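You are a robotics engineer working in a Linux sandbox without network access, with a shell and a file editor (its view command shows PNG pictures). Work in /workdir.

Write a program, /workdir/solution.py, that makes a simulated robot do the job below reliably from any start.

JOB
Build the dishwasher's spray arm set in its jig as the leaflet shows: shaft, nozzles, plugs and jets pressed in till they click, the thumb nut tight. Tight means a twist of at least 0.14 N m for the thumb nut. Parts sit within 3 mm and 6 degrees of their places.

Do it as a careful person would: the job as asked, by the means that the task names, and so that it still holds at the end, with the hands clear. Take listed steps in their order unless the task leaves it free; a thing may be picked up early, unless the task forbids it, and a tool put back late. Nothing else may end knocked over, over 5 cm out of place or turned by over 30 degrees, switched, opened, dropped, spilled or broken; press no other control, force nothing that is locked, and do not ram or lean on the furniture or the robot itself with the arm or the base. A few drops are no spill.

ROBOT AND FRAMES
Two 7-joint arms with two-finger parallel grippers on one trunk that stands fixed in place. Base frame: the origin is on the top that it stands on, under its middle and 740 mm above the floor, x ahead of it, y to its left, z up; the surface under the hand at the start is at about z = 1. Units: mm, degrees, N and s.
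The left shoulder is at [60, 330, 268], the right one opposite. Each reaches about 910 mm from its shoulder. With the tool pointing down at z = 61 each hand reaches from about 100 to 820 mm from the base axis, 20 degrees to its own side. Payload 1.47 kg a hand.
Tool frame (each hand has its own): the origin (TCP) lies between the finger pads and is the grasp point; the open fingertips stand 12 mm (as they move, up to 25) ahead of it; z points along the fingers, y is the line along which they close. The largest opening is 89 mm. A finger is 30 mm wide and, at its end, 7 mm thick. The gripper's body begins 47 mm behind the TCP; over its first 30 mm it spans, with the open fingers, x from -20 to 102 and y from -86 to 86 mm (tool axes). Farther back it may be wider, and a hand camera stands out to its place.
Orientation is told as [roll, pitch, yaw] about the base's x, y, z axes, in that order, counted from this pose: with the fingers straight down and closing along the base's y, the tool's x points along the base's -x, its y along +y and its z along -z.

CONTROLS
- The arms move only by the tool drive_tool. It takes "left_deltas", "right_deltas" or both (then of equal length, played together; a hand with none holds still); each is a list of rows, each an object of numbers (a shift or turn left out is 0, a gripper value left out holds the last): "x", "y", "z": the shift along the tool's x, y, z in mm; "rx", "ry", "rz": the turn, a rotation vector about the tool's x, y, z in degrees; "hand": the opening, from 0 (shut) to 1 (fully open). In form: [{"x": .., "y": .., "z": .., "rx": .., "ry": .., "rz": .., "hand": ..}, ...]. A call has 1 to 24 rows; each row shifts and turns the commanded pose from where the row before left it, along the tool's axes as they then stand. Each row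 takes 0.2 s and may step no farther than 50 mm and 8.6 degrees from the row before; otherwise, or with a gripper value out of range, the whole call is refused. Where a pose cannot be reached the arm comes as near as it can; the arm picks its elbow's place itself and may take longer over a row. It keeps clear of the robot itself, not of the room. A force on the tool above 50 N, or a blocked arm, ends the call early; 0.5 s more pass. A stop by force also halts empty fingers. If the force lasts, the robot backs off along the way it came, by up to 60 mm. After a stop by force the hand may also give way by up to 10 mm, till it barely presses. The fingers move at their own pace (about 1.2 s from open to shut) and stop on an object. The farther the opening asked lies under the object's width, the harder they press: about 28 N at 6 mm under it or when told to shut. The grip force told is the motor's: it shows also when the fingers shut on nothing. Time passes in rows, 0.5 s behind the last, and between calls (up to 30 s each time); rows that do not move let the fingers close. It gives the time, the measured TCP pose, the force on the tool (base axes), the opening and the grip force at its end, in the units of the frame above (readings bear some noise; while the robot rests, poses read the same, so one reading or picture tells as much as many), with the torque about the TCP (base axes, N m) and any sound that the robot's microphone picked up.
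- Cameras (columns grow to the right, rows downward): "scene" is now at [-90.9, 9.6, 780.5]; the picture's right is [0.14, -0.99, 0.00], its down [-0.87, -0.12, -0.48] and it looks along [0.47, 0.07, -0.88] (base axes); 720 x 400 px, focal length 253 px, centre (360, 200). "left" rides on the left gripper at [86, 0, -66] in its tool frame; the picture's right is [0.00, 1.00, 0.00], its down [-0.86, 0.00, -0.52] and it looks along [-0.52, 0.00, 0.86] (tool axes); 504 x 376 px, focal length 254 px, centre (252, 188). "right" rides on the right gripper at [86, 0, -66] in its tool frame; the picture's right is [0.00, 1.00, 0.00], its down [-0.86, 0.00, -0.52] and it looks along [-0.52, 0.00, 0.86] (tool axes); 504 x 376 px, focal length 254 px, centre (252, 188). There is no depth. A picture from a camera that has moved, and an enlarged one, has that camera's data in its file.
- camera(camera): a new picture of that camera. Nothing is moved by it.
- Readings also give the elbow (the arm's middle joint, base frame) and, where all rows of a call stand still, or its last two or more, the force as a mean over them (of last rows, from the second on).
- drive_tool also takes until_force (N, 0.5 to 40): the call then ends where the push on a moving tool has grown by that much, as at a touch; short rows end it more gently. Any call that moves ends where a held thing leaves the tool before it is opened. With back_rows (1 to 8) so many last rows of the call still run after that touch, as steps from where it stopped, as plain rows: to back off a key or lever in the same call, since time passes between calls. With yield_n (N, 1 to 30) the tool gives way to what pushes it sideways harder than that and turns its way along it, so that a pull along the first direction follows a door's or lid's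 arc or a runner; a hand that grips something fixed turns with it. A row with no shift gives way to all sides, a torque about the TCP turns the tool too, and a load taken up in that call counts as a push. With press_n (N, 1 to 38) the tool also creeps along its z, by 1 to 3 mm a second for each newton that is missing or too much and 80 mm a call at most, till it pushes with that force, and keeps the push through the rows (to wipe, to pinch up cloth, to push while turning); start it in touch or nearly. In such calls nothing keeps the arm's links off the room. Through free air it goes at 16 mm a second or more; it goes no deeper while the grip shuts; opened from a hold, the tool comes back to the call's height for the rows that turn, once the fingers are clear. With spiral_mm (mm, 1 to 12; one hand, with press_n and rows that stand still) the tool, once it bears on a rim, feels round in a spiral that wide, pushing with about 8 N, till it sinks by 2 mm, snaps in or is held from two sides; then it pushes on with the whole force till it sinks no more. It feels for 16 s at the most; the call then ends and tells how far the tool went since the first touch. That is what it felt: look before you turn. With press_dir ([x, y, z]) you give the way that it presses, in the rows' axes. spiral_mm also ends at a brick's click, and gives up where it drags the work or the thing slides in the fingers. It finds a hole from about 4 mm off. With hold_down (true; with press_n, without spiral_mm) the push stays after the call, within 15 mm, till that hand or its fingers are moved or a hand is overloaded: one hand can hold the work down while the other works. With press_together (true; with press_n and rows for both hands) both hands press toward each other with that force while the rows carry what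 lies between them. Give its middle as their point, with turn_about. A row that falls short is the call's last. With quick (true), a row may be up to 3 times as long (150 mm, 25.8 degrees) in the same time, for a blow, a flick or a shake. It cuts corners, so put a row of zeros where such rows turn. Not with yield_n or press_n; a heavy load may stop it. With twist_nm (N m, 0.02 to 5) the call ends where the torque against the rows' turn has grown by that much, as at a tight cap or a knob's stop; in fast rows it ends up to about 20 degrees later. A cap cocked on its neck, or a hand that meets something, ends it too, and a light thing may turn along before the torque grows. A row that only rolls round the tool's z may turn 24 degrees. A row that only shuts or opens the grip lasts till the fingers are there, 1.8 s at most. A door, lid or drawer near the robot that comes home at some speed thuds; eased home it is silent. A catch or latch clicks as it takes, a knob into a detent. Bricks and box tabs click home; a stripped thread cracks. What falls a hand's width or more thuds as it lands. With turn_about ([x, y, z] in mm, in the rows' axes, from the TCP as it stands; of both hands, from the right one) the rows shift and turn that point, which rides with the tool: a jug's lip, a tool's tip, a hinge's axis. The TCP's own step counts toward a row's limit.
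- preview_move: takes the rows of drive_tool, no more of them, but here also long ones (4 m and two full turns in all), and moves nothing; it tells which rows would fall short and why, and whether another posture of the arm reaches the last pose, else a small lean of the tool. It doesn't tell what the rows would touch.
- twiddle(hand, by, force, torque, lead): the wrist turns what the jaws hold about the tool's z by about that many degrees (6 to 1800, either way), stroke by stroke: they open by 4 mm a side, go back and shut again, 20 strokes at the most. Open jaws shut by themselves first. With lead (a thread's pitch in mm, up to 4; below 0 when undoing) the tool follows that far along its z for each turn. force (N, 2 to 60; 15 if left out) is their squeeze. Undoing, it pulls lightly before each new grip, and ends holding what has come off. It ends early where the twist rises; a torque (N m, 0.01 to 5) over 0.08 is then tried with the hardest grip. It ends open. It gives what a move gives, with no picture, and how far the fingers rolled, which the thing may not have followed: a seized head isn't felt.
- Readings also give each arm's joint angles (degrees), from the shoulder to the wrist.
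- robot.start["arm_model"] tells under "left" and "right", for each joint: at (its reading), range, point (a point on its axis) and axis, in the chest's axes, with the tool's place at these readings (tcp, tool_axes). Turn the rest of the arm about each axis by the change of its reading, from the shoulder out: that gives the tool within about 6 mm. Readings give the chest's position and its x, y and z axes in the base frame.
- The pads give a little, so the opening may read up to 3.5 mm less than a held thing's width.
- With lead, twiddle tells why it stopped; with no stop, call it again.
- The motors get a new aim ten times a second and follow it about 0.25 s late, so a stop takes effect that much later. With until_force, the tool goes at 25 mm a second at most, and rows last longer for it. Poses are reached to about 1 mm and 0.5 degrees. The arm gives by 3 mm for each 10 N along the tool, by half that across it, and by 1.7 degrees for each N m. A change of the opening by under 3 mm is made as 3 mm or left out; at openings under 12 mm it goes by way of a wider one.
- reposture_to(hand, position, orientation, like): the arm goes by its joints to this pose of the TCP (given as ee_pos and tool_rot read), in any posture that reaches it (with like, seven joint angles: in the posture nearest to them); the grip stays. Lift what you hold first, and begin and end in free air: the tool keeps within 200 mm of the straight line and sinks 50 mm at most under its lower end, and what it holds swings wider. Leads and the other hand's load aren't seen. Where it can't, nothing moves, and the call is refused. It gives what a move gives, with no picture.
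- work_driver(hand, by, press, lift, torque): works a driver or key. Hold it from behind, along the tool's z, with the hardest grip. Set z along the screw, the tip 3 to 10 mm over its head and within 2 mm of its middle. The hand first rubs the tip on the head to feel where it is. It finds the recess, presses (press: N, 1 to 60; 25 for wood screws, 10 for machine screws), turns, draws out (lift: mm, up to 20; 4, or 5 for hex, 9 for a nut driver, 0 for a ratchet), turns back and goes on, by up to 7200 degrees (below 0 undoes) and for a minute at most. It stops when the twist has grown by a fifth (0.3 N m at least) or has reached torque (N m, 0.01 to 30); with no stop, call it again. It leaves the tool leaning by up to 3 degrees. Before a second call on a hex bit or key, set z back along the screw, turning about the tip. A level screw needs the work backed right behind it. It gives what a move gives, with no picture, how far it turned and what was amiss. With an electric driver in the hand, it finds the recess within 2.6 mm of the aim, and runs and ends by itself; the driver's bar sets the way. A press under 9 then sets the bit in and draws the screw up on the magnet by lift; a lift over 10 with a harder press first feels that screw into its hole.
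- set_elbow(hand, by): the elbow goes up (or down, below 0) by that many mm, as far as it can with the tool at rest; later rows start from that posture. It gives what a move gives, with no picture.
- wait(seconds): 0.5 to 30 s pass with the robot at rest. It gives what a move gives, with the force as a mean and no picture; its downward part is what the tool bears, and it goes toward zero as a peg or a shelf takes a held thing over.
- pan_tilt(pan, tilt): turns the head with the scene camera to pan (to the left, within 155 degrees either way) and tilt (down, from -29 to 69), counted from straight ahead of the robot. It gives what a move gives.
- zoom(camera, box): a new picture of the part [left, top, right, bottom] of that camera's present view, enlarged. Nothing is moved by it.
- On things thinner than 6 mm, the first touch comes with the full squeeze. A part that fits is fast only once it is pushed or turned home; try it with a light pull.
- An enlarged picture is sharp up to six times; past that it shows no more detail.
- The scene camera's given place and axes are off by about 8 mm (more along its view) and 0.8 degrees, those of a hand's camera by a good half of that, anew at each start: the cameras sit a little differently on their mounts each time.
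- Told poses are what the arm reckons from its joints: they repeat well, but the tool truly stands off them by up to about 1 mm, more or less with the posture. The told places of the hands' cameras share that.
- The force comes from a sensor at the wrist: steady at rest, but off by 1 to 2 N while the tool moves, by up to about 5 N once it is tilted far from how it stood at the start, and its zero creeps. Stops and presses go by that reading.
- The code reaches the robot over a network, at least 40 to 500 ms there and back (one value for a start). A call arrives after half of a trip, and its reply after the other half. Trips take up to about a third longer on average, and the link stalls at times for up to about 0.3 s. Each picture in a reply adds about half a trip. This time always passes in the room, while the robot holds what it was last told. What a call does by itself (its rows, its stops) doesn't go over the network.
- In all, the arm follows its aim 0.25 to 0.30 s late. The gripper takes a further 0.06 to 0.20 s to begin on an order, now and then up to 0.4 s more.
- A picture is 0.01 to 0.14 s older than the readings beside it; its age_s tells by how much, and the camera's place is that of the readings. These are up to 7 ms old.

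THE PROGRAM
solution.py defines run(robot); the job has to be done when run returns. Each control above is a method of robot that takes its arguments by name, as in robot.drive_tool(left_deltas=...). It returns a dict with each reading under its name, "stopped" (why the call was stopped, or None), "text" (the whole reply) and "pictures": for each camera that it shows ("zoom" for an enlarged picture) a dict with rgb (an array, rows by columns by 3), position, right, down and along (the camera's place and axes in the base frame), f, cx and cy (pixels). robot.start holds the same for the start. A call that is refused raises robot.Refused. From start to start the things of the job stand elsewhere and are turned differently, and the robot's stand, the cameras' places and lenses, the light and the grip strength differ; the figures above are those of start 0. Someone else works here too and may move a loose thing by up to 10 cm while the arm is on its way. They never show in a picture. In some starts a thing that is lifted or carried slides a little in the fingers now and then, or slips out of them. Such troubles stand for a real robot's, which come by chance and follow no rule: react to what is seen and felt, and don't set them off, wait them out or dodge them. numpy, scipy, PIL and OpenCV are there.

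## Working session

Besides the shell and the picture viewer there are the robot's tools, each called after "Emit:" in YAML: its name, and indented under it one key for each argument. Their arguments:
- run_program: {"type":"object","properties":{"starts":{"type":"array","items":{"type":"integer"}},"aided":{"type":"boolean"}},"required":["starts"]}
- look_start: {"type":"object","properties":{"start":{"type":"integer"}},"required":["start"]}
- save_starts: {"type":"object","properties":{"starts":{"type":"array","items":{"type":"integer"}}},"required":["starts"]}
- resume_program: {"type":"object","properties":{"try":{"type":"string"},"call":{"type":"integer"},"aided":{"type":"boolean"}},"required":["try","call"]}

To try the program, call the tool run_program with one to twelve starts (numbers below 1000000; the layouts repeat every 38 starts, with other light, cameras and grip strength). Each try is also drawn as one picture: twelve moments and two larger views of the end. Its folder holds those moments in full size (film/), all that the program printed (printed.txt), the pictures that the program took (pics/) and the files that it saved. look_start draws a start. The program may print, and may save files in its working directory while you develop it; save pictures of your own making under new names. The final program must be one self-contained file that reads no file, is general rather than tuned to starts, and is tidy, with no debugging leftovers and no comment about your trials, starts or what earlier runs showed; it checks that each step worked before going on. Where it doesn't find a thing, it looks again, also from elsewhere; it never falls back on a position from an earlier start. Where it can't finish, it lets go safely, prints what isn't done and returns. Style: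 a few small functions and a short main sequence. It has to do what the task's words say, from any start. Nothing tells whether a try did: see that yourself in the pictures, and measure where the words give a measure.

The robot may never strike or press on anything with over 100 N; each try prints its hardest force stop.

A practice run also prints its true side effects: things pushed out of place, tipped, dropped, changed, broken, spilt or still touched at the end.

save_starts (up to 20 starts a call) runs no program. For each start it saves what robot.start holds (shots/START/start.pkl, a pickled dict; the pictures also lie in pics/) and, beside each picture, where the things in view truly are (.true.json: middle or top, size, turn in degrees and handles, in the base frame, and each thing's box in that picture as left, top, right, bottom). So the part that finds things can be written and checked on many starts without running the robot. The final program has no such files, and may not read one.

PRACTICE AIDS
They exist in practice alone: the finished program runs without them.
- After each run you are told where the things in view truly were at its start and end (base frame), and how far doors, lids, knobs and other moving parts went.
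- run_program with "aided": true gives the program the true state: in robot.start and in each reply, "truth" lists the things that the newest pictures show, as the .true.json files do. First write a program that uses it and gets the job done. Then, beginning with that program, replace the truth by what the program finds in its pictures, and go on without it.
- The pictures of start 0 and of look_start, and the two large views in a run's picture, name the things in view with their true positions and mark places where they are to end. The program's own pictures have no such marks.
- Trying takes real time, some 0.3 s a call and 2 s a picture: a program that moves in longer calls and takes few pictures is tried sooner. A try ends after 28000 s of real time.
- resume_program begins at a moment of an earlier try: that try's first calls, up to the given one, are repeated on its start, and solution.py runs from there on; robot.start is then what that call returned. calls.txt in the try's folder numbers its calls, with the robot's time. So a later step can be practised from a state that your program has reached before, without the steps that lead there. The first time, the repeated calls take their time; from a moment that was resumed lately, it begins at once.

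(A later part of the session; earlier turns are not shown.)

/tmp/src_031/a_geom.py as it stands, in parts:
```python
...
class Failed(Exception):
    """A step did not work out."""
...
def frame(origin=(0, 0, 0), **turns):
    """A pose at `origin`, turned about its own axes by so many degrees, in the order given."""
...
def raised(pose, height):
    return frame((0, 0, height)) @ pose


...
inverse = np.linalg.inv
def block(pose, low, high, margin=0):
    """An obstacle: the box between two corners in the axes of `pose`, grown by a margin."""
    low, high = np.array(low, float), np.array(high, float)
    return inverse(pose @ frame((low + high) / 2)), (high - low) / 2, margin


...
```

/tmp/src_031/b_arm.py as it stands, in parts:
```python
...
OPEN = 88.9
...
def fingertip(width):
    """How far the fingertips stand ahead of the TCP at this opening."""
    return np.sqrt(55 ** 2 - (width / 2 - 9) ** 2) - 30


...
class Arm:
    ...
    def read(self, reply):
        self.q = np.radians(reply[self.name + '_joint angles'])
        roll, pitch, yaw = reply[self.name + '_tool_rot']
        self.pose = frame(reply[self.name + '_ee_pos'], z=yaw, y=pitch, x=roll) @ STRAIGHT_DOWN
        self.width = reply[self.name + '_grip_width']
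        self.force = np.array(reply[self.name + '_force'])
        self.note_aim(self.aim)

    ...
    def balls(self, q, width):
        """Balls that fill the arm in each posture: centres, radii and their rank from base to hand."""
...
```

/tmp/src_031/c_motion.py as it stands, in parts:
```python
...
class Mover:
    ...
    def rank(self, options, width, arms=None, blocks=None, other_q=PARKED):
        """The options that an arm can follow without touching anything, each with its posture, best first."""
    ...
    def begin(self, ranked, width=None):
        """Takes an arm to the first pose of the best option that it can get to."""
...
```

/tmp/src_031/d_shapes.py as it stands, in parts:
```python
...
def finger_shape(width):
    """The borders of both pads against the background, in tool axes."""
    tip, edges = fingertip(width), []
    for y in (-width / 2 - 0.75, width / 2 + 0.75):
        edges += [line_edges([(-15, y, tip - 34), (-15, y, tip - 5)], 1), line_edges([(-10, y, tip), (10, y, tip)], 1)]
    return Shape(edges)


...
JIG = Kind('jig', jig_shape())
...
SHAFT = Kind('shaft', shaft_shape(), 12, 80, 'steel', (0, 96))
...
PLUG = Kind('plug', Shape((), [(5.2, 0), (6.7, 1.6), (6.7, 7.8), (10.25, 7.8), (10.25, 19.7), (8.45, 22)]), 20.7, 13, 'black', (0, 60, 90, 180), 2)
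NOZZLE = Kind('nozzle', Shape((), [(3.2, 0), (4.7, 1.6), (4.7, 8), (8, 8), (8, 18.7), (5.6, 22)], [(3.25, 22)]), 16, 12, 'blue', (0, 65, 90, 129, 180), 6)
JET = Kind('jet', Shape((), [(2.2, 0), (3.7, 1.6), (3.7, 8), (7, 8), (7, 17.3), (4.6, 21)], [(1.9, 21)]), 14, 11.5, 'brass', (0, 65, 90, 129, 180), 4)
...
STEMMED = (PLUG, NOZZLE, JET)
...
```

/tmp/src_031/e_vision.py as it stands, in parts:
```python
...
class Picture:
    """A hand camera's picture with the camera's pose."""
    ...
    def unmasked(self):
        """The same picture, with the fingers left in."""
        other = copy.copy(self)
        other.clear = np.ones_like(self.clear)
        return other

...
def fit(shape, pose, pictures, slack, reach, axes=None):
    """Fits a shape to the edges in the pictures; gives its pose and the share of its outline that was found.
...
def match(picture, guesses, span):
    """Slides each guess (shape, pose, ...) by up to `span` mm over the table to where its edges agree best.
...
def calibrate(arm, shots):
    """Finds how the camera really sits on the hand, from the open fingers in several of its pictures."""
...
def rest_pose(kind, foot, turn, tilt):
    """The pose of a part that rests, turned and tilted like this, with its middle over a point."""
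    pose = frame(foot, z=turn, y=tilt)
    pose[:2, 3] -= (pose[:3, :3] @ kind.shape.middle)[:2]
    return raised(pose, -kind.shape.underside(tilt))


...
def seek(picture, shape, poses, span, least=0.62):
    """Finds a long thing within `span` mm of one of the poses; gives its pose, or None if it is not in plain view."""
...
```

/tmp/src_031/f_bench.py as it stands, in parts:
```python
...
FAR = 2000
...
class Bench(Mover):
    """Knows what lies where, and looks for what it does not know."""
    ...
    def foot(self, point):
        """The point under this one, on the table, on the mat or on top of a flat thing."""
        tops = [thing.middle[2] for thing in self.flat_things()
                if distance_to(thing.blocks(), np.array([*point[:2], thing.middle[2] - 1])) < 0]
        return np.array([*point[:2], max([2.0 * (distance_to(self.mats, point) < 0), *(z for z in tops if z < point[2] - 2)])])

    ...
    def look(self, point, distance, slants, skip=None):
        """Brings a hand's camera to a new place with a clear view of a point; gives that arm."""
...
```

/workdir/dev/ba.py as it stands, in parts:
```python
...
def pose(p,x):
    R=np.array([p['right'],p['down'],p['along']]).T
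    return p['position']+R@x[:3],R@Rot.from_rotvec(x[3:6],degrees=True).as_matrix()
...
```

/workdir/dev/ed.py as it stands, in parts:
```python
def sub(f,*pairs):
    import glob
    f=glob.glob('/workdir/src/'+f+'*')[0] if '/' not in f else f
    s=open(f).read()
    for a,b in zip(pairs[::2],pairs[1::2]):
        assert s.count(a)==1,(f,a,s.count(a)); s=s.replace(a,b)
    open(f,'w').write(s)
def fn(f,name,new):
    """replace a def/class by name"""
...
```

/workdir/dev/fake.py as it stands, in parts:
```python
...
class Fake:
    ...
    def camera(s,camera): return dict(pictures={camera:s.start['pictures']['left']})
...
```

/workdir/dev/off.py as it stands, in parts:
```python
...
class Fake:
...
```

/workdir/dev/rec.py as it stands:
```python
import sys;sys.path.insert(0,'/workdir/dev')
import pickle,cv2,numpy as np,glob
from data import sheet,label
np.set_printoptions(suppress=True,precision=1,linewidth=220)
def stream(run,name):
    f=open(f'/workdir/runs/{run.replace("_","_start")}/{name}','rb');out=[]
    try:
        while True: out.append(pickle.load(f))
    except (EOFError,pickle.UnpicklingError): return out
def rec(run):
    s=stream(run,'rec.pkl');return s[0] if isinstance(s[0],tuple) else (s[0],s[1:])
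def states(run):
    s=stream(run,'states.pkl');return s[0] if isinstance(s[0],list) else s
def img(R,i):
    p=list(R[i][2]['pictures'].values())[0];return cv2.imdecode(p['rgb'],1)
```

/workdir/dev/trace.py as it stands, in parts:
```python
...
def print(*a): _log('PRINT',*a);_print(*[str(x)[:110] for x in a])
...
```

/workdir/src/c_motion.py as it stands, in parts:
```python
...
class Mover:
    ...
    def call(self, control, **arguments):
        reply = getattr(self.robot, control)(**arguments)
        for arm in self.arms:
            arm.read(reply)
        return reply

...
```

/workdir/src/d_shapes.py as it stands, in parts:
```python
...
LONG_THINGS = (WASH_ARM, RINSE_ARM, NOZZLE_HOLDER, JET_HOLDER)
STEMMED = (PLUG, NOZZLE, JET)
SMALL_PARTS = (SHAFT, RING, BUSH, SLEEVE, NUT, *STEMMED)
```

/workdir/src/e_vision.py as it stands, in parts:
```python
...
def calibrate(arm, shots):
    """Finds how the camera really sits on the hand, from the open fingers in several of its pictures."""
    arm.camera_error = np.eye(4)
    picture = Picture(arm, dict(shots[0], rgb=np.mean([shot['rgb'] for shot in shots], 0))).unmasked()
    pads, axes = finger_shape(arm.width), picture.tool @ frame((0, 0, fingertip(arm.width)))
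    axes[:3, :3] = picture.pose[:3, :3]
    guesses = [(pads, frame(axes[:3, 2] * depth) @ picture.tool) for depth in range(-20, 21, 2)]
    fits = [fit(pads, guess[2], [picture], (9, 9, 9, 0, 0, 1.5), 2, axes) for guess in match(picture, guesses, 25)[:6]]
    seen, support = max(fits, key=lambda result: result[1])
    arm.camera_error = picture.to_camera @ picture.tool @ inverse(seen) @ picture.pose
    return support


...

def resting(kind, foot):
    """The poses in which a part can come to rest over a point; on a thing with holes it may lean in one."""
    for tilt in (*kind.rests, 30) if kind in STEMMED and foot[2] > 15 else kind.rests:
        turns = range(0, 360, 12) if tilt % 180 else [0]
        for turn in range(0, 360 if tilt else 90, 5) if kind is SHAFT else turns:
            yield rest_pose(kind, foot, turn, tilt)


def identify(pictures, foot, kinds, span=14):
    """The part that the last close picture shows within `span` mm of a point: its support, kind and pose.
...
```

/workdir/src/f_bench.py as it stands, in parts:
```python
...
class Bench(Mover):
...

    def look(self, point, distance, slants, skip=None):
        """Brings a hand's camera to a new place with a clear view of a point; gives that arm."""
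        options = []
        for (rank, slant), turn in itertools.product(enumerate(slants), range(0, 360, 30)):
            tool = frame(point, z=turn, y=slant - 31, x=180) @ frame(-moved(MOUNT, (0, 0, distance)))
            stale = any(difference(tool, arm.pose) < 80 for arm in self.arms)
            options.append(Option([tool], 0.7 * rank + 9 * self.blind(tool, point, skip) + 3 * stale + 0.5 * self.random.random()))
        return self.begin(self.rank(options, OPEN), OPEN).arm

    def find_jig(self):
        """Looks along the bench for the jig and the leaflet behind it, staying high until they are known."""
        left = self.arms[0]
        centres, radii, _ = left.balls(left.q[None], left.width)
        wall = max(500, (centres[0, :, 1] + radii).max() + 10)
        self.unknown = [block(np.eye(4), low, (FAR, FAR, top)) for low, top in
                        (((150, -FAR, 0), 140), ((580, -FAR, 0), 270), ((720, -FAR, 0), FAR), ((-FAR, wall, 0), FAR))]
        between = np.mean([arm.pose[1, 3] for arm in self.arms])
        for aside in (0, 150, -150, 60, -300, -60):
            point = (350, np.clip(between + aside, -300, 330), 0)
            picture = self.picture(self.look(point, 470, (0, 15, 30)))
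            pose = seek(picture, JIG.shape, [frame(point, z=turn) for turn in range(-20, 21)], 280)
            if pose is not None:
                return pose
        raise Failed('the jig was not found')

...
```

```bash
cd /workdir && cat src/h_mount.py; cat dev/off.py
```

```text
# ---------------------------------------------------------------- mounting

PRESSED_IN = (SHAFT, *STEMMED)
NUT_TORQUE = 0.22
NUT_LEAD = 1.25
# The shaft's end meets the palm when it is this far behind the TCP.
PALM = 42.5
# An arm that pushes down bends outward by this share of what it bends up.
SPLAY = 0.42


@dataclass
class Seat:
    """Where a kind of part belongs in the axes of the thing that takes it, and how far it slides in or on."""
    kind: Kind
    base: Thing
    place: tuple
    depth: float
    tried: bool = False
    fast: bool = False

    @property
    def home(self):
        return self.base.pose @ frame(self.place)

    @property
    def mark(self):
        """The point to aim by: the mouth of a hole, or the middle of what is free of the shaft."""
        return moved(self.home, (0, 0, self.depth if self.kind in PRESSED_IN else self.depth / 2))

    def tool(self, hold, near):
        """The tool's pose with the held part at home, turned as little as may be from the pose `near`."""
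        turn = heading((inverse(self.home) @ near @ hold)[:, 0])
        return self.home @ frame(z=round(turn / self.kind.symmetry) * self.kind.symmetry) @ inverse(hold)

    def lowest(self, tool):
        """That pose, raised to keep the palm off the shaft's end."""
        return raised(tool, max(0, self.home[2, 3] + self.depth - PALM - tool[2, 3]))


def ways_in(bench, seat, hold, arms):
    """The ways to bring a held part from where its seat is in view down onto it, best first."""
    options = []
    for turn in range(-90, 270, max(seat.kind.symmetry, 30)):
        home = seat.tool(hold, frame(z=turn, x=180))
        for aside in (-70, 70) if seat.kind in LONG_THINGS else (0,):
            above = raised(home, seat.depth + 35) @ frame((0, aside, 0))
            cost = 6 * bench.blind(above, seat.mark + (0, 0, 6), seat.base)
            options.append(Option([above, raised(home, seat.depth), seat.lowest(home)], cost))
    return bench.rank(options, seat.kind.width + 8, arms)


def locate(bench, seat, picture, part, extent):
    """Corrects the place of the jig and all in it by the edges near a seat that the part leaves in view."""
    origin, edges = frame(seat.mark * (1, 1, 0)), []
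    for thing in [seat.base] if seat.kind in PRESSED_IN else [thing for thing in bench.things if thing.mounted]:
        own = thing.kind.shape.seen_from(moved(inverse(thing.pose), picture.eye))
        points = moved(thing.pose, own[:, :3])
        keep = (length(points - seat.mark) < extent) & ~hidden(bench.clutter(thing, -0.5) + part.blocks(), picture.eye, points)
        edges += list(np.hstack([points - origin[:3, 3], own[:, 3:] @ thing.pose[:3, :3].T])[keep])
    if not edges:
        return False
    shape = Shape(edges, middle=seat.mark[2])
    slack = (2, 2, 0.05, 0, 0, seat.kind in PRESSED_IN or extent > 200)
    fits = [fit(shape, pose, [picture], slack, 3) for pose in (origin, match(picture, [(shape, origin)], 10)[0][2])]
    pose, support = max(fits, key=lambda result: result[1] - 0.01 * difference(result[0], origin))
    for thing in bench.things:
        if thing.mounted and support > 0.35:
            thing.pose = pose @ inverse(origin) @ thing.pose
    return support > 0.35


def over(arm, seat, height=0):
    """The tool's pose with the held part this high over the mouth of its seat."""
    return raised(seat.tool(arm.hold, arm.aim), seat.depth + height)


def line_up(bench, arm, seat):
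    """Brings the held part over the mouth of its seat, by a look at both."""
    bench.begin(ways_in(bench, seat, arm.hold, [arm]))
    bench.call('wait', seconds=0.5)
    part = Thing(seat.kind, arm.pose @ arm.hold)
    picture = bench.portrait(arm, part)
    if check_hold(arm, picture) < 0.35 or tilt_of(arm.hold) < 170:
        raise Failed(f'the {seat.kind.name} sits askew in the fingers')
    if seat.kind in LONG_THINGS:
        locate(bench, seat, picture, part, 250)
    if not locate(bench, seat, bench.picture(arm, seat.mark, 90), part, 45 + seat.depth / 2):
        raise Failed(f'the seat of the {seat.kind.name} was not made out')
    bench.drive(arm, over(arm, seat, 10), 20)


def sunk(arm, seat):
    """How far the held part is in its hole or on the shaft."""
    return seat.home[2, 3] + seat.depth - (arm.pose @ arm.hold)[2, 3]


def bear(bench, arm, pose, lead, step=1, **feel):
    """Has the tool bear straight down at this pose, the arm bent by `lead` mm; tells whether it was stopped."""
    inward = (arm.base - pose[:3, 3]) * (1, 1, 0)
    goal = frame(lead * (SPLAY * inward / length(inward) - (0, 0, 1))) @ pose
    stopped = bench.drive(arm, goal, step, **feel)
    arm.aim = arm.aim if stopped else goal
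    return stopped


def shove(bench, arm, force):
    """Pushes straight down, step by step, till it clicks or takes the force; tells whether it clicked."""
    start, clicks = arm.pose, bench.clicks
    for depth in np.arange(2.5, 32, 2.5):
        gone = start[2, 3] - arm.pose[2, 3]
        if bear(bench, arm, raised(start, -gone), depth - gone) or bench.clicks > clicks or arm.force[2] > force:
            break
    bench.drive(arm, arm.pose, 3)
    return bench.clicks > clicks


def find_hole(bench, arm, seat):
    """Touches the rim with the held part's stem, then dabs round the hole till the stem dips in; tells whether it did."""
    rim = frame(6.5 * seat.base.pose[:3, 0]) @ over(arm, seat)
    bear(bench, arm, rim, -9, 30)
    if not bear(bench, arm, rim, 6, 0.6, until_force=3):
        return False
    # The camera cannot tell how far along its line of sight the part is; the touch does.
    sight = moved(arm.hold, (0, 0, 17)) - MOUNT[:3, 3]
    arm.hold = frame(-sunk(arm, seat) * sight / sight[2] * (0.8, 0, 1)) @ arm.hold
    for aside in ((0, 0), (-1.3, 0), (1.3, 0), (0, -1.3), (0, 1.3), (-2.6, 0), (2.6, 0)):
        dipped = over(arm, seat, -1.3) @ frame((*aside, 0))
        bench.drive(arm, raised(dipped, 6.3), 4)
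        bear(bench, arm, dipped, 0, 1.3)
        bear(bench, arm, dipped, 2, 0.7)
        if sunk(arm, seat) > 0.85:
            return True
    return False


def press_in(bench, arm, seat):
    """Pushes the held part into its hole; tells whether it clicked, or is at least seen to stand in the hole."""
    if seat.kind is SHAFT:
        bench.drive(arm, over(arm, seat, -7), 0.7, yield_n=1, until_force=7)
    elif not find_hole(bench, arm, seat):
        return False
    if shove(bench, arm, 26):
        return True
    check_hold(arm, bench.picture(arm, seat.mark + (0, 0, 8), 70).behind(seat.base.blocks()))
    return tilt_of(arm.pose @ arm.hold) < 10 and sunk(arm, seat) > 0.5


def slide_on(bench, arm, seat):
    """Lowers the held part onto the shaft, feeling round if it bears on the end; tells whether it went on."""
    way, enough = (6, 2.5) if seat.kind is NUT else (20, 6)
    bench.drive(arm, over(arm, seat, 3), 2, until_force=6)
    bench.drive(arm, over(arm, seat, -way), 0.7, yield_n=1, until_force=7)
    if sunk(arm, seat) < enough:
        bench.play(arm, [{'z': 0}] * 3, press_n=9, spiral_mm=4)
    if sunk(arm, seat) > enough and seat.kind is not NUT:
        bench.drive(arm, seat.lowest(raised(arm.aim, sunk(arm, seat) - seat.depth)), 3, yield_n=2, until_force=8)
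    return sunk(arm, seat) > enough


def tighten(bench, arm, seat):
    """Turns the nut between the fingers until it takes the torque, and draws the hand back."""
    arm.carry(None)
    for _ in range(6):
        reply = bench.call('twiddle', hand=arm.name, by=1800, force=15, torque=NUT_TORQUE, lead=NUT_LEAD)
        if reply['stopped'] or arm.pose[2, 3] < (seat.home @ grasp(NUT))[2, 3] - 3:
            break
    seat.fast = 'torque asked for' in str(reply['stopped'])
    bench.grip(arm, NUT.width + ROOM)
    bench.drive(arm, backed(arm.aim), 20)


def set_in(bench, arm, seat):
    """Takes the held part to its seat and as far home as the grip allows, and lets go of it."""
    seat.tried = True
    clicks = bench.clicks
    line_up(bench, arm, seat)
    if not (press_in if seat.kind in PRESSED_IN else slide_on)(bench, arm, seat):
        bench.drive(arm, raised(arm.pose, 35), 5)
        raise Failed(f'the {seat.kind.name} did not find its way in')
    if seat.kind is NUT:
        tighten(bench, arm, seat)
    else:
        release(bench, arm)
        seat.fast = bench.clicks > clicks


def is_in(bench, seat, short=0):
    """Looks, from up to three sides, whether the part is in its seat, at most about `short` mm from home."""
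    kind = seat.kind
    for _ in range(3):
        part = Thing(kind, seat.home)
        arm = bench.look(part.middle + (0, 0, 8), 300 if kind in LONG_THINGS else 230, (40, 30, 50, 20), seat.base)
        picture = bench.portrait(arm, part)
        locate(bench, seat, picture, part, 250 if kind in LONG_THINGS else 45 + seat.depth / 2)
        view = picture.behind(bench.clutter(margin=-0.5))
        guess = match(view, [(kind.shape, raised(seat.home, height)) for height in range(12)], 1)[0][2]
        pose, support = fit(kind.shape, guess, [view], (0.2, 0.2, 2, 1, 1, 1), 2)
        if support > FOUND and has_colour(view, kind, pose) and length((pose - seat.home)[:3, 3]) < short + 4:
            return True
    return False


def come_down(bench, seat, tool, width):
    """Lowers an empty hand onto a seat till it touches, or is at the pose `tool` in the part's axes; gives the arm."""
    poses = [seat.home @ frame(z=turn) @ tool for turn in range(0, 360, 30)]
    option = bench.begin(bench.rank([Option([raised(pose, seat.depth + 15), seat.lowest(pose)]) for pose in poses], width), width)
    bench.drive(option.arm, option.poses[1], 1, until_force=4 if seat.kind in PRESSED_IN else 8)
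    return option.arm


def push_home(bench, seat):
    """Pushes a part down with the fingertips, shut or astride the shaft; tells whether it is home then."""
    width, clicks = 0 if seat.kind in PRESSED_IN else 18, bench.clicks
    arm = come_down(bench, seat, frame((0, 0, seat.kind.shape.height + fingertip(width)), x=180), width)
    if seat.kind in PRESSED_IN:
        shove(bench, arm, 31)
    bench.drive(arm, raised(arm.pose, 75), 15)
    return bench.clicks > clicks or is_in(bench, seat)


def settle(bench, seat):
    """Makes sure of a part that was let go at its seat and helps it home if need be; tells whether it is there."""
    if seat.kind in PRESSED_IN:
        return seat.fast or (is_in(bench, seat, seat.depth) and push_home(bench, seat))
    if seat.kind is not NUT:
        return is_in(bench, seat) or push_home(bench, seat)
    if not seat.fast and is_in(bench, seat, seat.depth):
        tighten(bench, come_down(bench, seat, raised(grasp(NUT), 6), NUT.width + ROOM), seat)
    return seat.fast and is_in(bench, seat)


def attempt(bench, seat, arms):
    """One go at filling a seat with one of these arms; tells whether it is filled now."""
    for arm in bench.arms:
        if arm.held:
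            seat.tried = False
            put_down(bench, arm, arms)
    if not seat.tried:
        arm = pick(bench, bench.find(seat.kind), arms)
        if arm not in arms or min(tilt_of(arm.pose), tilt_of(arm.hold)) < 173:
            return False
        try:
            set_in(bench, arm, seat)
        except NoWay:
            arms[:] = [other for other in arms if other is not arm] or arms
            raise
    if not settle(bench, seat):
        seat.tried = False
        bench.forget(Thing(seat.kind, raised(seat.home, seat.depth)))
        raise Failed(f'the {seat.kind.name} is not in its seat')
    return True


def mount(bench, seat):
    """Fetches a part and mounts it, trying again when something goes amiss; gives the mounted part."""
    arms = [arm for arm in bench.arms if ways_in(bench, seat, inverse(grasp(seat.kind)), [arm])]
    for tries in range(16):
        bench.whim = 1.5 * max(0, tries - 2)
        try:
            if attempt(bench, seat, arms):
                bench.things.append(Thing(seat.kind, seat.home, mounted=True))
                return bench.things[-1]
        except Failed as failure:
            print(f'Setback: {failure}')
            if isinstance(failure, Missing):
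                break
    raise Failed(f'the {seat.kind.name} and the parts after it are not mounted')


def build(bench):
    def stack(kind, height):
        return mount(bench, Seat(kind, shaft, (0, 0, height), SHAFT.shape.height - height))

    def fill(kind, bar, holes):
        for hole in holes:
            mount(bench, Seat(kind, bar, (0, hole, bar.kind.shape.height - 8), 8))

    shaft = mount(bench, Seat(SHAFT, bench.jig, (0, 0, 14), 12))
    stack(RING, 20)
    stack(BUSH, 28)
    wash_arm = stack(WASH_ARM, 38)
    fill(PLUG, wash_arm, (-167, 167))
    fill(NOZZLE, wash_arm, (-45, 45, -85, 85, -125, 125))
    stack(SLEEVE, 58)
    rinse_arm = stack(RINSE_ARM, 82)
    fill(JET, rinse_arm, (-75, -165, 75, 165))
    stack(BUSH, 98)
    stack(NUT, 108)


def stand_clear(bench):
    """Puts down whatever is still held, and parks both arms."""
    for arm in bench.arms:
        try:
            if arm.held:
                put_down(bench, arm, bench.arms)
            bench.park(arm)
        except Failed as failure:
            print(f'The {arm.name} hand stays where it is: {failure}')


def run(robot):
    bench = Bench(robot)
    try:
        bench.survey()
        build(bench)
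    except Failed as failure:
        print(f'Not done: {failure}')
    stand_clear(bench)
import sys;sys.path.insert(0,'/workdir/dev')
exec(open('/workdir/dev/vis.py').read())
from rec import rec,img,states
import pickle,time
class Fake:
    class Refused(Exception): pass
    def __init__(s,start): s.start=start;s.st=dict(start,stopped=None)
    def reposture_to(s,hand,position,orientation,like):
        s.st.update({hand+'_ee_pos':position,hand+'_tool_rot':orientation,hand+'_joint angles':like});return s.st
def plain(n,jig):
    b=Bench(Fake(pickle.load(open(f'/workdir/shots/{n}/start.pkl','rb'))))
    b.jig=Thing(JIG,frame((*jig,0)),mounted=True);o=b.jig.pose
    b.things+=[b.jig,Thing(LEAFLET,o@frame((225,0,0),y=25))];b.mats,b.room=[block(o,*c) for c in MATS],[block(o,*c) for c in SURROUNDINGS]
    b.spots=np.mgrid[10:o[0,3]+350:20,o[1,3]-455:o[1,3]+570:20,12:13].reshape(3,-1).T;b.doubt=np.zeros(len(b.spots))
    for a in b.arms: a.q=PARKED.copy();a.pose=a.tool(a.q[None])[0]
    return b
KINDS={k.name:k for k in (*SMALL_PARTS,*LONG_THINGS,JIG,LEAFLET)}
def at(run,call):
    """bench as it was just before this call"""
    st,R=rec(run);S=states(run)
    s=[s for s in S if s['n']<=call][-1];b=Bench(Fake(st));b.__dict__.update(s['bench'])
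    b.things=[Thing(KINDS[k],p,mounted=m) for k,p,m in s['things']];b.jig=b.things[0] if b.things else None
    if b.jig: o=frame(b.jig.pose[:3,3]);b.mats,b.room=[block(o,*c) for c in MATS],[block(o,*c) for c in SURROUNDINGS]
    for a,d in zip(b.arms,s['arms']):
        a.__dict__.update(d);a.held=a.held and Thing(KINDS[a.held],a.pose@a.hold)
    return b,R
def pic(run,i):
    b,R=at(run,i);n,k,r=R[i];p=list(r['pictures'].values())[0]
    return Picture(b.arms[k['camera']=='right'],dict(p,rgb=cv2.imdecode(p['rgb'],1)))
import functools;rec=functools.lru_cache(2)(rec);states=functools.lru_cache(2)(states)
def boxshape(lo,hi):
    E=[]
    for z in (lo[2],hi[2]): E.append(line_edges([(lo[0],lo[1],z),(hi[0],lo[1],z),(hi[0],hi[1],z),(lo[0],hi[1],z),(lo[0],lo[1],z)],4))
    for x in (lo[0],hi[0]):
        for y in (lo[1],hi[1]): E.append(line_edges([(x,y,lo[2]),(x,y,hi[2])],4))
    return Shape(E)
def blockitems(blocks): return [(boxshape(-h-m,h+m),inverse(t)) for t,h,m in blocks]
def tri(obs):
    A=0;B=0
    for p,px in obs:
        d=p.pose[:3,:3]@np.array([*(np.array(px)-p.centre)/p.f,1]);d/=length(d);M=np.eye(3)-np.outer(d,d);A=A+M;B=B+M@p.eye
    X=np.linalg.solve(A,B);return X,[length(p.project(X)-px).round(1) for p,px in obs]
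```

```bash
cd /workdir && cat dev/ed.py dev/mk.sh dev/lg.sh dev/sb.sh dev/trace.py dev/vis.py; ls runs | tail -40; df -h /workdir | tail -1
```

```text
def sub(f,*pairs):
    import glob
    f=glob.glob('/workdir/src/'+f+'*')[0] if '/' not in f else f
    s=open(f).read()
    for a,b in zip(pairs[::2],pairs[1::2]):
        assert s.count(a)==1,(f,a,s.count(a)); s=s.replace(a,b)
    open(f,'w').write(s)
def fn(f,name,new):
    """replace a def/class by name"""
    import glob,ast
    f=glob.glob('/workdir/src/'+f+'*')[0];s=open(f).read();L=s.split('\n')
    n=[n for n in ast.walk(ast.parse(s)) if getattr(n,'name',None)==name and hasattr(n,'body')];assert len(n)==1,(name,len(n));n=n[0]
    a=min([n.lineno]+[d.lineno for d in n.decorator_list]);b=n.end_lineno
    if not new.strip():
        while b<len(L) and not L[b].strip(): b+=1
    L[a-1:b]=new.strip('\n').split('\n') if new.strip() else []
    open(f,'w').write('\n'.join(L))
cd /workdir; cat src/*.py dev/trace.py "$@" > solution.py; python3 -c "import solution"; wc -l src/*.py | tail -1
#!/bin/sh
# lg.sh run from to
awk -v a=$2 -v b=$3 '$1>=a && $1<=b' /workdir/runs/$(echo $1|sed s/_/_start/)/log.txt | sed -E "s/(left|right) joints allow[^]]*\] ?\|?//; s/stops so far[^|]*\|?//; s/ +/ /g; s/\[ /[/g; s/'//g; s/yield_n/y/; s/until_force/uf/; s/ \((left|right) hand\)//; s/stopped in row/st/" | cut -c1-${4:-200}
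#!/bin/sh
# sb.sh run k before after [width]: log around the k-th setback
n=$(grep "PRINT" /workdir/runs/$(echo $1|sed s/_/_start/)/log.txt | sed -n ${2}p | awk '{print $1}')
echo "== $1"; sh /workdir/dev/lg.sh $1 $((n-$3)) $((n+$4)) ${5:-160}


# ======== DEV TRACE
import pickle as _pk, time as _tm, traceback as _tb
np.set_printoptions(suppress=True, precision=1, linewidth=250)
_LOG=[];_REC=[];_T=[0]
def _log(*a):
    with open('log.txt','a') as f: f.write(f'{len(_REC):4d} {_T[0]:6.1f} '+' '.join(map(str,a))+'\n')
def _put(name,x):
    with open(name,'ab') as f: _pk.dump(x,f)
def _six(a,b=None):
    d=a if b is None else a@inverse(b);return f"{a[:3,3]-(0 if b is None else b[:3,3])} r{Rotation.from_matrix(d[:3,:3]).as_rotvec(degrees=True)}"
class _Proxy:
    def __init__(s,r): s._r=r;s.start=r.start;s.Refused=r.Refused
    def __getattr__(s,n):
        def f(**k):
            _snap()
            try: r=getattr(s._r,n)(**k)
            except s.Refused as e: _REC.append((n,k,str(e)));_put('rec.pkl',_REC[-1]);_log('   REFUSED',n,str(e)[:200]);raise
            keep=dict(r);keep['pictures']={c:dict(p,rgb=cv2.imencode('.png',p['rgb'])[1]) for c,p in r.get('pictures',{}).items() if n in('camera','zoom')}
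            _put('rec.pkl',(n,k,keep));_REC.append((n,k,dict(keep,pictures=0,truth=0,text=0)));_T[0]=r.get('time_s',_T[0])
            h=k.get('hand') or ('left' if 'left_deltas' in k else 'right');x={a:b for a,b in k.items() if a not in('left_deltas','right_deltas','position','orientation','like','hand','seconds','camera','box')}
            if 'left_ee_pos' in r:
                extra=[l[:150] for l in r['text'].split('\n') if not l.startswith(('left_','right_','chest','head pan','time_s','stops so far','left joints','right joints'))]
                extra=' | '.join(extra).replace('the force on the tool changed by as much as was asked','FORCE').split('; the commanded')[0]
                if x or extra or 'hand' in str(k.get(h+'_deltas')): _log('     ',n[:5],h[0],x or '',np.array(r[h+'_ee_pos']),np.array(r[h+'_tool_rot']),'F',np.array(r[h+'_force']),'w',r[h+'_grip_width'],round(r[h+'_grip_force']),extra)
            return r
        return f
_B=[];_ST=[]
def _snap():
    for b in _B: _put('states.pkl',dict(n=len(_REC),bench={k:(np.float16(v) if k=='doubt' and v is not None else list(v) if isinstance(v,list) else v) for k,v in vars(b).items() if k in('room','unknown','mats','spots','doubt')},things=[(t.kind.name,t.pose,t.mounted) for t in b.things],arms=[dict(q=a.q,pose=a.pose,width=a.width,camera_error=a.camera_error,hold=a.hold,load=a.load,held=a.held and a.held.kind.name) for a in b.arms]))
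def _wrap(owner,name,before=None,after=None):
    g=owner if isinstance(owner,dict) else None;f=g[name] if g else getattr(owner,name)
    def w(*a,**k):
        m=before(*a,**k) if before else None
        r=f(*a,**k)
        if after: after(m,r,*a,**k)
        return r
    g.__setitem__(name,w) if g else setattr(owner,name,w)
_G=globals()
_wrap(Bench,'__init__',None,lambda m,r,b,*x:_B.append(b))
def _th(t): return f'{t.kind.name}{t.middle.round().astype(int)}t{tilt_of(t.pose):.0f}'
_wrap(_G,'calibrate',None,lambda m,r,a,*x:_log('cal',a.name,round(r,2),_six(a.camera_error)))
_wrap(Bench,'scan',lambda b,a:(len(b.things),len(_REC)),lambda m,r,b,a:_log('scan',a.name,a.pose[:3,3].round(),'pics',len(_REC)-m[1],*[_th(t) for t in b.things[m[0]:]]))
_wrap(Bench,'refresh',lambda b,a,t:t.middle,lambda m,r,b,a,t:_log('  refresh',a.name,r,_th(t),t.middle-m))
_wrap(_G,'mount',lambda b,s:_log('MOUNT',s.kind.name,tuple(map(float,s.place))))
_wrap(_G,'put_down',lambda b,a,*x:_log('  PUTDOWN',a.name,a.held.kind.name,round(180-tilt_of(a.hold))))
_wrap(_G,'check_hold',lambda a,*x:a.hold,lambda m,r,a,*x:_log('  hold',r and round(r,2),_six(a.hold,m),'at',a.hold[:3,3]))
_F=[];_wrap(_G,'fit',None,lambda m,r,*x:_F.append(r))
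_wrap(_G,'locate',lambda b,s,*x:s.home,lambda m,r,b,s,*x:_log('  locate',r,round(_F[-2][1],2),round(_F[-1][1],2),_six(s.home,m),'at',s.home[:3,3]))
_wrap(_G,'is_in',None,lambda m,r,b,s,*x:_log('  is_in',r,round(_F[-1][1],2),_six(_F[-1][0],s.home)))
_wrap(_G,'come_down',lambda b,s,*x:_log('  COMEDOWN'))
_wrap(Bench,'search',lambda b,*x:len(b.things),lambda m,r,b,p,k:_log('SEARCH',p,k.name,*[_th(t) for t in b.things[m:]]))
_wrap(_G,'line_up',None,lambda m,r,b,a,s:_log('  home',over(a,s,-s.depth)[:3,3],'now',a.pose[:3,3]))
_wrap(_G,'find_hole',lambda b,a,s:(a.hold,len(_REC)),lambda m,r,b,a,s:_log('  HOLE',r,'dabs',(len(_REC)-m[1]-2)//3,'dz %.1f sunk %.1f'%((a.hold-m[0])[2,3],sunk(a,s))))
_wrap(_G,'shove',lambda b,a,f:len(_REC),lambda m,r,b,a,f:_log('  SHOVE',r,*[f"{np.array(x[2][a.name+'_force']).round().astype(int)}{x[2][a.name+'_ee_pos'][2]}" for x in _REC[m:]]))
_wrap(_G,'dislodge',lambda b,p:_log('  DISLODGE',_th(p)))
_wrap(Bench,'take_stock',lambda b:_log('STOCK'))
_print=print
def print(*a): _log('PRINT',*a);_print(*[str(x)[:110] for x in a])
_run=run
def run(robot):
    t=_tm.time();c=_tm.process_time();_put('rec.pkl',robot.start)
    try: _run(_Proxy(robot))
    except Exception: _log(_tb.format_exc());_print(_tb.format_exc()[-400:])
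    _print('real',round(_tm.time()-t),'cpu',round(_tm.process_time()-c),'MB',__import__('resource').getrusage(0).ru_maxrss//1000)
import sys,types,glob
sys.path.insert(0,'/workdir/dev')
from data import *
for f in sorted(glob.glob('/workdir/src/*.py')): exec(compile(open(f).read(),f,'exec'))
np.set_printoptions(suppress=True,precision=2,linewidth=200)
def P(p,err=np.eye(4)): return Picture(types.SimpleNamespace(camera_error=err,width=p['width'],pose=p['tool']),p)
def draw(pic,items,k=2,crop=None,gamma=.7):
    im=cv2.resize((255*(pic.rgb/255)**gamma).astype('u1'),None,fx=k,fy=k,interpolation=cv2.INTER_CUBIC)
    for it,col in zip(items,itertools.cycle([(255,0,0),(0,255,255),(255,255,0)])):
        for u,v in pic.outline(*it)[1]:
            if abs(u)<2000 and abs(v)<2000: cv2.circle(im,(int(((u+.5)*k-.5)*16),int(((v+.5)*k-.5)*16)),10,col,-1,cv2.LINE_AA,4)
    if crop is not None:
        u,v=(pic.project(crop[0])+.5)*k;im=cv2.getRectSubPix(im,(crop[1],crop[1]),(float(round(u)),float(round(v))))
    return im
025_start0
025_start18
025_start2
025_start21
025_start24
025_start27
025_start30
025_start35
025_start6
025_start7
025_start8
025_start9
026_start18
027_start18
028_start27
029_start1
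029_start13
029_start15
029_start22
029_start24
029_start29
029_start31
029_start32
029_start34
029_start4
029_start5
029_start9
030_start15
031_start1
031_start10
031_start11
031_start12
031_start14
031_start15
031_start16
031_start17
031_start19
031_start20
031_start3
031_start5
/dev/vda        252G  7.2G   75G   9% /
```

```bash
cd /workdir && cat > /tmp/c1.py <<'E'
exec(open('dev/off.py').read())
st,R=rec('031_start11') if 0 else rec('031_11')
b=Bench(Fake(st))
for arm in b.arms:
    shot=st['pictures'][arm.name]
    if shot['rgb'].ndim<3: shot=dict(shot,rgb=cv2.imdecode(shot['rgb'],1))
    picture = Picture(arm, shot).unmasked()
    pads, axes = finger_shape(arm.width), picture.tool @ frame((0, 0, fingertip(arm.width)))
    axes[:3, :3] = picture.pose[:3, :3]
    guesses = [(pads, frame(axes[:3, 2] * depth) @ picture.tool) for depth in range(-20, 21, 2)]
    for g in match(picture, guesses, 25):
        p,s=fit(pads, g[2], [picture], (9, 9, 9, 0, 0, 1.5), 2, axes)
        print(arm.name,round(g[0],2),round(s,2),(picture.to_camera @ picture.tool @ inverse(p) @ picture.pose)[:3,3].round(1))
    cv2.imwrite(f'/tmp/cal_{arm.name}.png',cv2.resize(np.asarray(shot['rgb'])[...,::-1],None,fx=2,fy=2))
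E
python3 /tmp/c1.py
```

```text
left 0.58 0.54 [ -1.8 -13.2 -20.1]
left 0.58 0.58 [ -0.2  -8.8 -26.1]
left 0.58 0.51 [ -1.7 -11.6 -22.8]
left 0.57 0.47 [ -3.  -12.5 -26.8]
left 0.56 0.58 [-0.4  9.8 16.1]
left 0.56 0.38 [-9.  5. -8.]
left 0.56 0.58 [-0.4  9.8 16.1]
left 0.55 0.71 [8.7 1.  1.8]
left 0.54 0.71 [8.7 1.  1.7]
left 0.54 0.73 [7.8 1.6 0.5]
left 0.53 0.38 [-9.8  2.5 -5.6]
left 0.52 0.42 [ -5.  -21.9 -17.6]
left 0.52 0.45 [ -3.6 -18.  -18.9]
left 0.52 0.41 [ 0.9 13.1 15.6]
left 0.52 0.51 [ -1.6 -13.6 -19.4]
left 0.51 0.6 [ 7.1 -1.3 -3.7]
left 0.49 0.46 [ 5.3 -2.9 -1.8]
left 0.46 0.41 [ 1.   8.7 18.1]
left 0.4 0.55 [-2.9 10.3 20.8]
left 0.37 0.42 [-6.5 15.2 30.4]
left 0.36 0.39 [ 0.4  5.4 19.7]
right 0.73 0.96 [ 1.6 -0.9  1.3]
right 0.7 0.96 [ 1.6 -0.9  1.3]
right 0.68 0.96 [ 1.6 -0.9  1.3]
right 0.59 0.82 [ 1.3 -1.1  1.7]
right 0.56 0.96 [ 1.6 -0.9  1.3]
right 0.56 0.63 [ 1.5  2.5 -4.3]
right 0.51 0.62 [ 1.5  2.7 -4.6]
right 0.5 0.32 [  8.2  -4.6 -20.9]
right 0.49 0.37 [  9.7  -4.9 -24.8]
right 0.49 0.67 [ 1.6 -4.1  6.6]
right 0.47 0.35 [-11.  -20.4 -23. ]
right 0.47 0.37 [ -9.2 -14.8 -23.6]
right 0.47 0.55 [ 1.5  4.2 -7.1]
right 0.46 0.64 [ 1.5 -4.1  6.6]
right 0.46 0.36 [-10.7 -20.1 -22.7]
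right 0.45 0.37 [-10.  -17.3 -23.3]
right 0.43 0.51 [ 6.4  4.3 14.3]
right 0.41 0.53 [-4.   4.2 15. ]
right 0.4 0.56 [-5.9  7.  20.6]
right 0.35 0.55 [ 8.7  6.  19.9]
right 0.35 0.59 [-8.5  7.9 25.6]
```

View /tmp/cal_left.png

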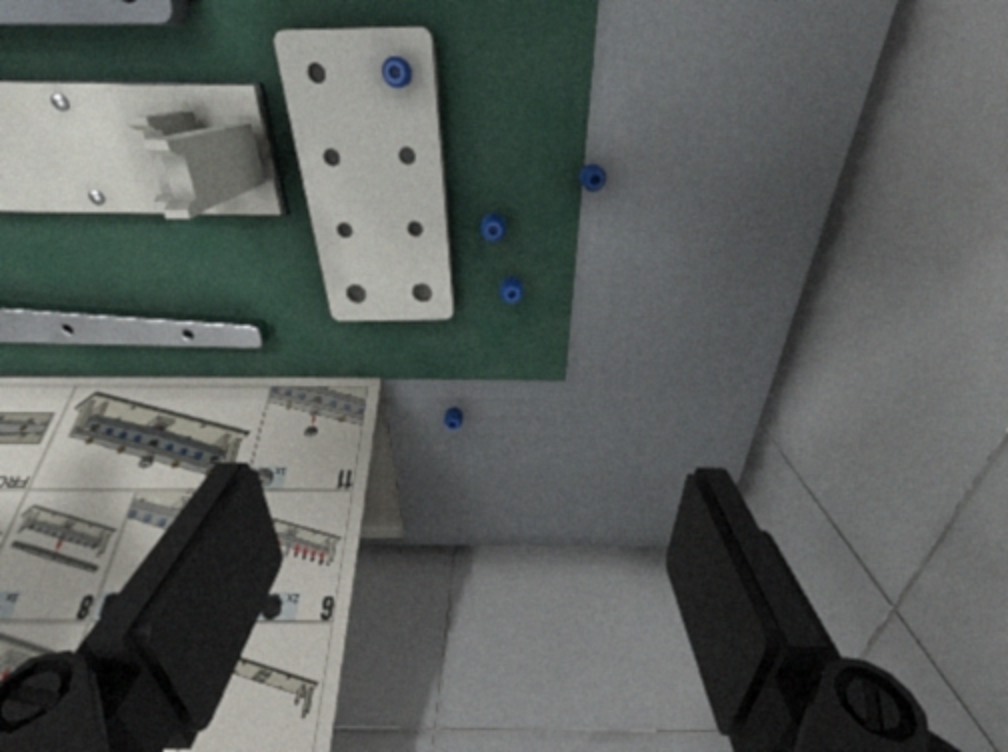

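```bash
cd /workdir && cat > /tmp/e.py <<'E'
exec(open('dev/ed.py').read())
sub('e_','for guess in match(picture, guesses, 25)[:6]]','for guess in match(picture, guesses, 25)]')
fn('e_','resting','''
def resting(kind, foot):
    """The poses in which a part can come to rest over a point; on a thing with holes it may stand or lean in one."""
    holes = kind in STEMMED and foot[2] > 15
    for tilt in (*kind.rests, 30) if holes else kind.rests:
        turns = range(0, 360, 12) if tilt % 180 else [0]
        for turn in range(0, 360 if tilt else 90, 5) if kind is SHAFT else turns:
            yield raised(rest_pose(kind, foot, turn, tilt), -STEM * (holes and not tilt))
''')
sub('d_','STEMMED = (PLUG, NOZZLE, JET)\n','STEMMED, STEM = (PLUG, NOZZLE, JET), 8\n')
sub('h_','(0, hole, bar.kind.shape.height - 8), 8))','(0, hole, bar.kind.shape.height - STEM), STEM))')
sub('f_','def look(self, point, distance, slants, skip=None):','def look(self, point, distance, slants, skip=None, arms=None):',
 'return self.begin(self.rank(options, OPEN), OPEN).arm','return self.begin(self.rank(options, OPEN, arms), OPEN).arm')
fn('f_','find_jig','''
    def learn_camera(self, arm):
        """Calibrates an arm's camera, with more pictures from elsewhere while the background makes that unsure."""
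        shots = [self.robot.start['pictures'][arm.name]]
        while calibrate(arm, shots) < 0.85 and len(shots) < 6:
            self.look((330, arm.base[1] / 2, 0), 400, (0, 15, 30), arms=[arm])
            shots.append(self.robot.camera(camera=arm.name)['pictures'][arm.name])

    def keep_high(self):
        """Bars the space in which things, the leaflet and the walls may be, as long as their places are not known."""
        left = self.arms[0]
        centres, radii, _ = left.balls(left.q[None], left.width)
        wall = max(500, (centres[0, :, 1] + radii).max() + 10)
        self.unknown = [block(np.eye(4), low, (FAR, FAR, top)) for low, top in
                        (((150, -FAR, 0), 140), ((580, -FAR, 0), 270), ((720, -FAR, 0), FAR), ((-FAR, wall, 0), FAR))]

    def find_jig(self):
        between = np.mean([self.robot.start[arm.name + '_ee_pos'][1] for arm in self.arms])
        for aside in (0, 150, -150, 60, -300, -60):
            point = (350, np.clip(between + aside, -300, 330), 0)
            picture = self.picture(self.look(point, 470, (0, 15, 30)))
            pose = seek(picture, JIG.shape, [frame(point, z=turn) for turn in range(-20, 21)], 280)
            if pose is not None:
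                return pose
        raise Failed('the jig was not found')
''')
sub('f_','''        for arm in self.arms:
            calibrate(arm, [self.robot.start['pictures'][arm.name]])
''','''        self.keep_high()
        for arm in self.arms:
            self.learn_camera(arm)
''')
E
python3 /tmp/e.py; grep PRINT runs/031_start10/log.txt; sh dev/sb.sh 031_10 1 25 12 170
```

```text
 205  363.9 PRINT Setback: the fingers missed the plug
 273  465.9 PRINT Setback: the left arm has no free way
 309  535.6 PRINT Setback: the left arm has no free way
 348  598.7 PRINT Setback: the nozzle did not find its way in
 444  751.7 PRINT Setback: the left arm has no free way
== 031_10
 180 327.3 hold 0.73 [0.1 -0. 0. ] r[0. 0.1 -0. ] at [0.3 -0. 38.1]
 181 327.3 locate True 0.7 0.71 [-1.8 -3.5 -0. ] r[0. 0. 0.2] at [369.2 -238.9 64. ]
 182 328.9 home [369. -238.7 102.1] now [368.6 -238.7 119.8]
 184 333.9 drive r {uf: 3} [374. -238.5 110. ] [0. 0.1 120.1] F [-1.1 0.4 0.1] w 20.9 28 st 18: FORCE
 187 338.4 HOLE True dabs 1 dz -0.1 sunk 2.2
 192 344.8 drive r [368.3 -238.7 102.2] [-0.6 0.3 120.1] F [2.9 -0.1 11. ] w 20.9 28 heard: snap
 193 346.1 SHOVE True [2 0 0]106.3 [2 1 0]104.5 [3 0 4]103.3 [1 0 8]103.0 [3 0 11]102.2 [2 2 -1]102.4
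 194 347.4 drive r [367.1 -239. 102.7] [-0.8 0.4 120.1] F [-1. 0.6 -0.7] w 28.4 0 
 195 348.6 MOUNT plug (0.0, 167.0, 12.0)
 196 351.3 drive r [366.9 -239. 162.7] [-0.5 0.2 120.1] F [-1. 0.4 -1. ] w 34.3 0 
 200 355.8 refresh right True plug[202 40 11]t0 [2.1 0.4 0. ]
 202 360.0 drive r {uf: 8} [201.4 40.5 38.2] [-0.1 -0.2 -135.3] F [-0.8 0.6 -0.4] w 34.3 0 
 203 361.4 drive r [201.2 40.4 38.1] [-0.1 -0.2 -134.8] F [-1. 0.4 0. ] w 0.0 22 
 204 362.7 drive r [201.2 40.4 38.1] [-0.1 -0.2 -134.8] F [-1.1 0.4 0. ] w 27.9 0 
 205 363.9 PRINT Setback: the fingers missed the plug
 206 366.3 drive r [201.7 40.8 92.7] [-0.1 -0.2 -134.8] F [-1.2 0.4 -0.5] w 88.9 0 
 209 368.1 scan right [190. 3. 238.] pics 2 plug[184 113 11]t0
 210 372.6 drive r [190.2 2.9 238.5] [-0.1 30.9 -119.9] F [-1.6 0.8 -0.6] w 34.8 0 
 213 375.8 refresh right True plug[183 113 11]t0 [-0.4 -0.5 0. ]
 215 379.8 drive r {uf: 8} [183.2 112.5 37.7] [-0.2 0. -105.1] F [-0.9 0.4 -0.1] w 34.8 0 
 216 381.3 drive r [183.1 112.5 37.7] [0.3 -0.1 -105.1] F [-0.8 0.5 -0.1] w 20.9 28 
```

```bash
cd /workdir && sh dev/lg.sh 031_10 262 362 170
```

```text
 262 444.2 MOUNT nozzle (0.0, 45.0, 12.0)
 264 449.0 drive l [211.6 330.3 459.9] [-0.1 -29.9 -179.9] F [-1.1 0.5 0.5] w 29.7 0 
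 269 458.9 refresh left True nozzle[145 163 11]t0 [1.5 -0.2 0. ]
 271 462.9 drive l {uf: 8} [145.1 163.2 37.3] [-0.1 0.3 -165.1] F [-0.5 0.7 0.5] w 29.7 0 
 272 464.4 drive l [145.1 163.1 37.3] [-0.1 0.3 -165.1] F [-0.8 0.4 0.3] w 15.6 28 
 273 465.9 PRINT Setback: the left arm has no free way
 273 465.9 PUTDOWN left nozzle 0
 276 480.8 drive l {uf: 3} [250.2 156.3 39.2] [0.1 0.1 134.8] F [-0.4 0.3 0.9] w 15.6 28 st 20: FORCE
 277 482.4 drive l [250.2 156.3 39.1] [0.1 0.1 134.8] F [-0.6 0.5 0.5] w 23.5 0 
 281 493.3 drive r [212.3 -329.9 459.5] [-0.2 -29.8 -180. ] F [-0.7 0.1 -0.2] w 29.7 0 
 284 497.9 refresh right True nozzle[250 158 13]t0 [-0.3 1.6 0.1]
 286 501.8 drive r {uf: 8} [250.4 158.1 39.1] [0.1 -0.2 -105.1] F [-1.3 -0.1 -0.2] w 29.7 0 
 287 503.1 drive r [250.2 158.1 39.1] [-0.1 -0.1 -105.1] F [-1.1 -0.2 -0.4] w 16.1 28 
 291 508.0 hold 0.66 [-0.1 0. 0. ] r[-0.1 -0.2 0. ] at [-0.1 0. 37.1]
 292 508.0 locate True 0.82 0.82 [-0.4 1.2 -0. ] r[0. 0. -0.2] at [369.8 -23.5 64. ]
 293 510.4 home [369.9 -23.5 101.1] now [370.2 -23.4 119. ]
 295 516.0 drive r {uf: 3} [375.3 -24.4 108.5] [0.1 -0.1 -119.5] F [-1.5 -0.1 0.2] w 16.1 28 st 20: FORCE
 298 520.4 HOLE True dabs 1 dz -0.6 sunk 1.3
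 303 526.5 drive r [368.5 -24.9 101.2] [0.4 1.1 -119.5] F [2.8 3.8 6.4] w 16.1 28 heard: snap
 304 527.8 SHOVE True [1 1 2]106.9 [2 2 5]106.6 [0 0 9]106.2 [1 2 10]104.7 [3 4 6]101.2 [1 -1 -2]101.0
 305 528.9 drive r [367.6 -25.5 101.9] [0.6 1. -119.6] F [-1.2 -0.3 -0.5] w 24.4 0 
 306 530.2 MOUNT nozzle (0.0, -85.0, 12.0)
 309 535.6 drive l [211.7 330.2 460.2] [0.3 -30. 179.8] F [-0.8 0.8 0.2] w 29.7 0 
 309 535.6 PRINT Setback: the left arm has no free way
 310 539.3 drive r [212.1 -329.8 460.1] [0.1 -30.1 179.9] F [-1.2 0. -0.6] w 29.7 0 
 314 544.8 refresh right True nozzle[342 320 13]t0 [0.6 -0.4 0. ]
 316 549.6 drive r {uf: 8} [340.6 320.3 37.4] [-0.3 0.1 -89.9] F [-1.2 0. -0.6] w 29.7 0 
 317 551.1 drive r [340.5 320.3 37.4] [-0.3 0.1 -90. ] F [-1.5 -0.3 -0.4] w 16.5 28 
 322 558.2 hold 0.65 [-0.2 0.2 0. ] r[-0.1 -0.6 -0. ] at [-0.3 0.2 35.4]
 323 558.2 locate True 0.85 0.85 [1.8 -1.7 -0. ] r[0. 0. 0.6] at [370.2 -155.2 64. ]
 324 559.7 home [370.1 -155.1 99.4] now [370.6 -154.9 117.3]
 326 565.3 drive r {uf: 3} [375.8 -155.6 107.2] [-0.1 0.4 -149.7] F [-1. -0.2 -0.5] w 15.6 28 st 20: FORCE
 347 596.4 HOLE False dabs 7 dz -0.2 sunk -1.5
 348 598.7 PRINT Setback: the nozzle did not find its way in
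 348 598.7 PUTDOWN right nozzle 1
 352 614.0 drive r {uf: 3} [509.6 -383.3 39.2] [-0.1 0.6 -179.7] F [-0.8 -0.3 -0.4] w 15.6 28 st 17: FORCE
 353 615.3 drive r [509.5 -383.3 39.1] [-0.1 0.6 180. ] F [-1.1 -0.2 -0.8] w 23.5 0 
 355 618.4 drive r [509.4 -383.4 99.1] [-0.1 0.6 180. ] F [-1.1 0. -0.7] w 29.7 0 
 358 620.4 refresh right True nozzle[511 -383 13]t0 [1. 0. -2.]
 360 624.5 drive r {uf: 8} [510.8 -383. 38.9] [0. -0.1 180. ] F [-1.3 -0.2 -1.1] w 29.7 0 
 361 625.7 drive r [510.8 -383. 39. ] [0.1 -0.1 180. ] F [-1.3 -0.2 -1.1] w 15.6 28 
```

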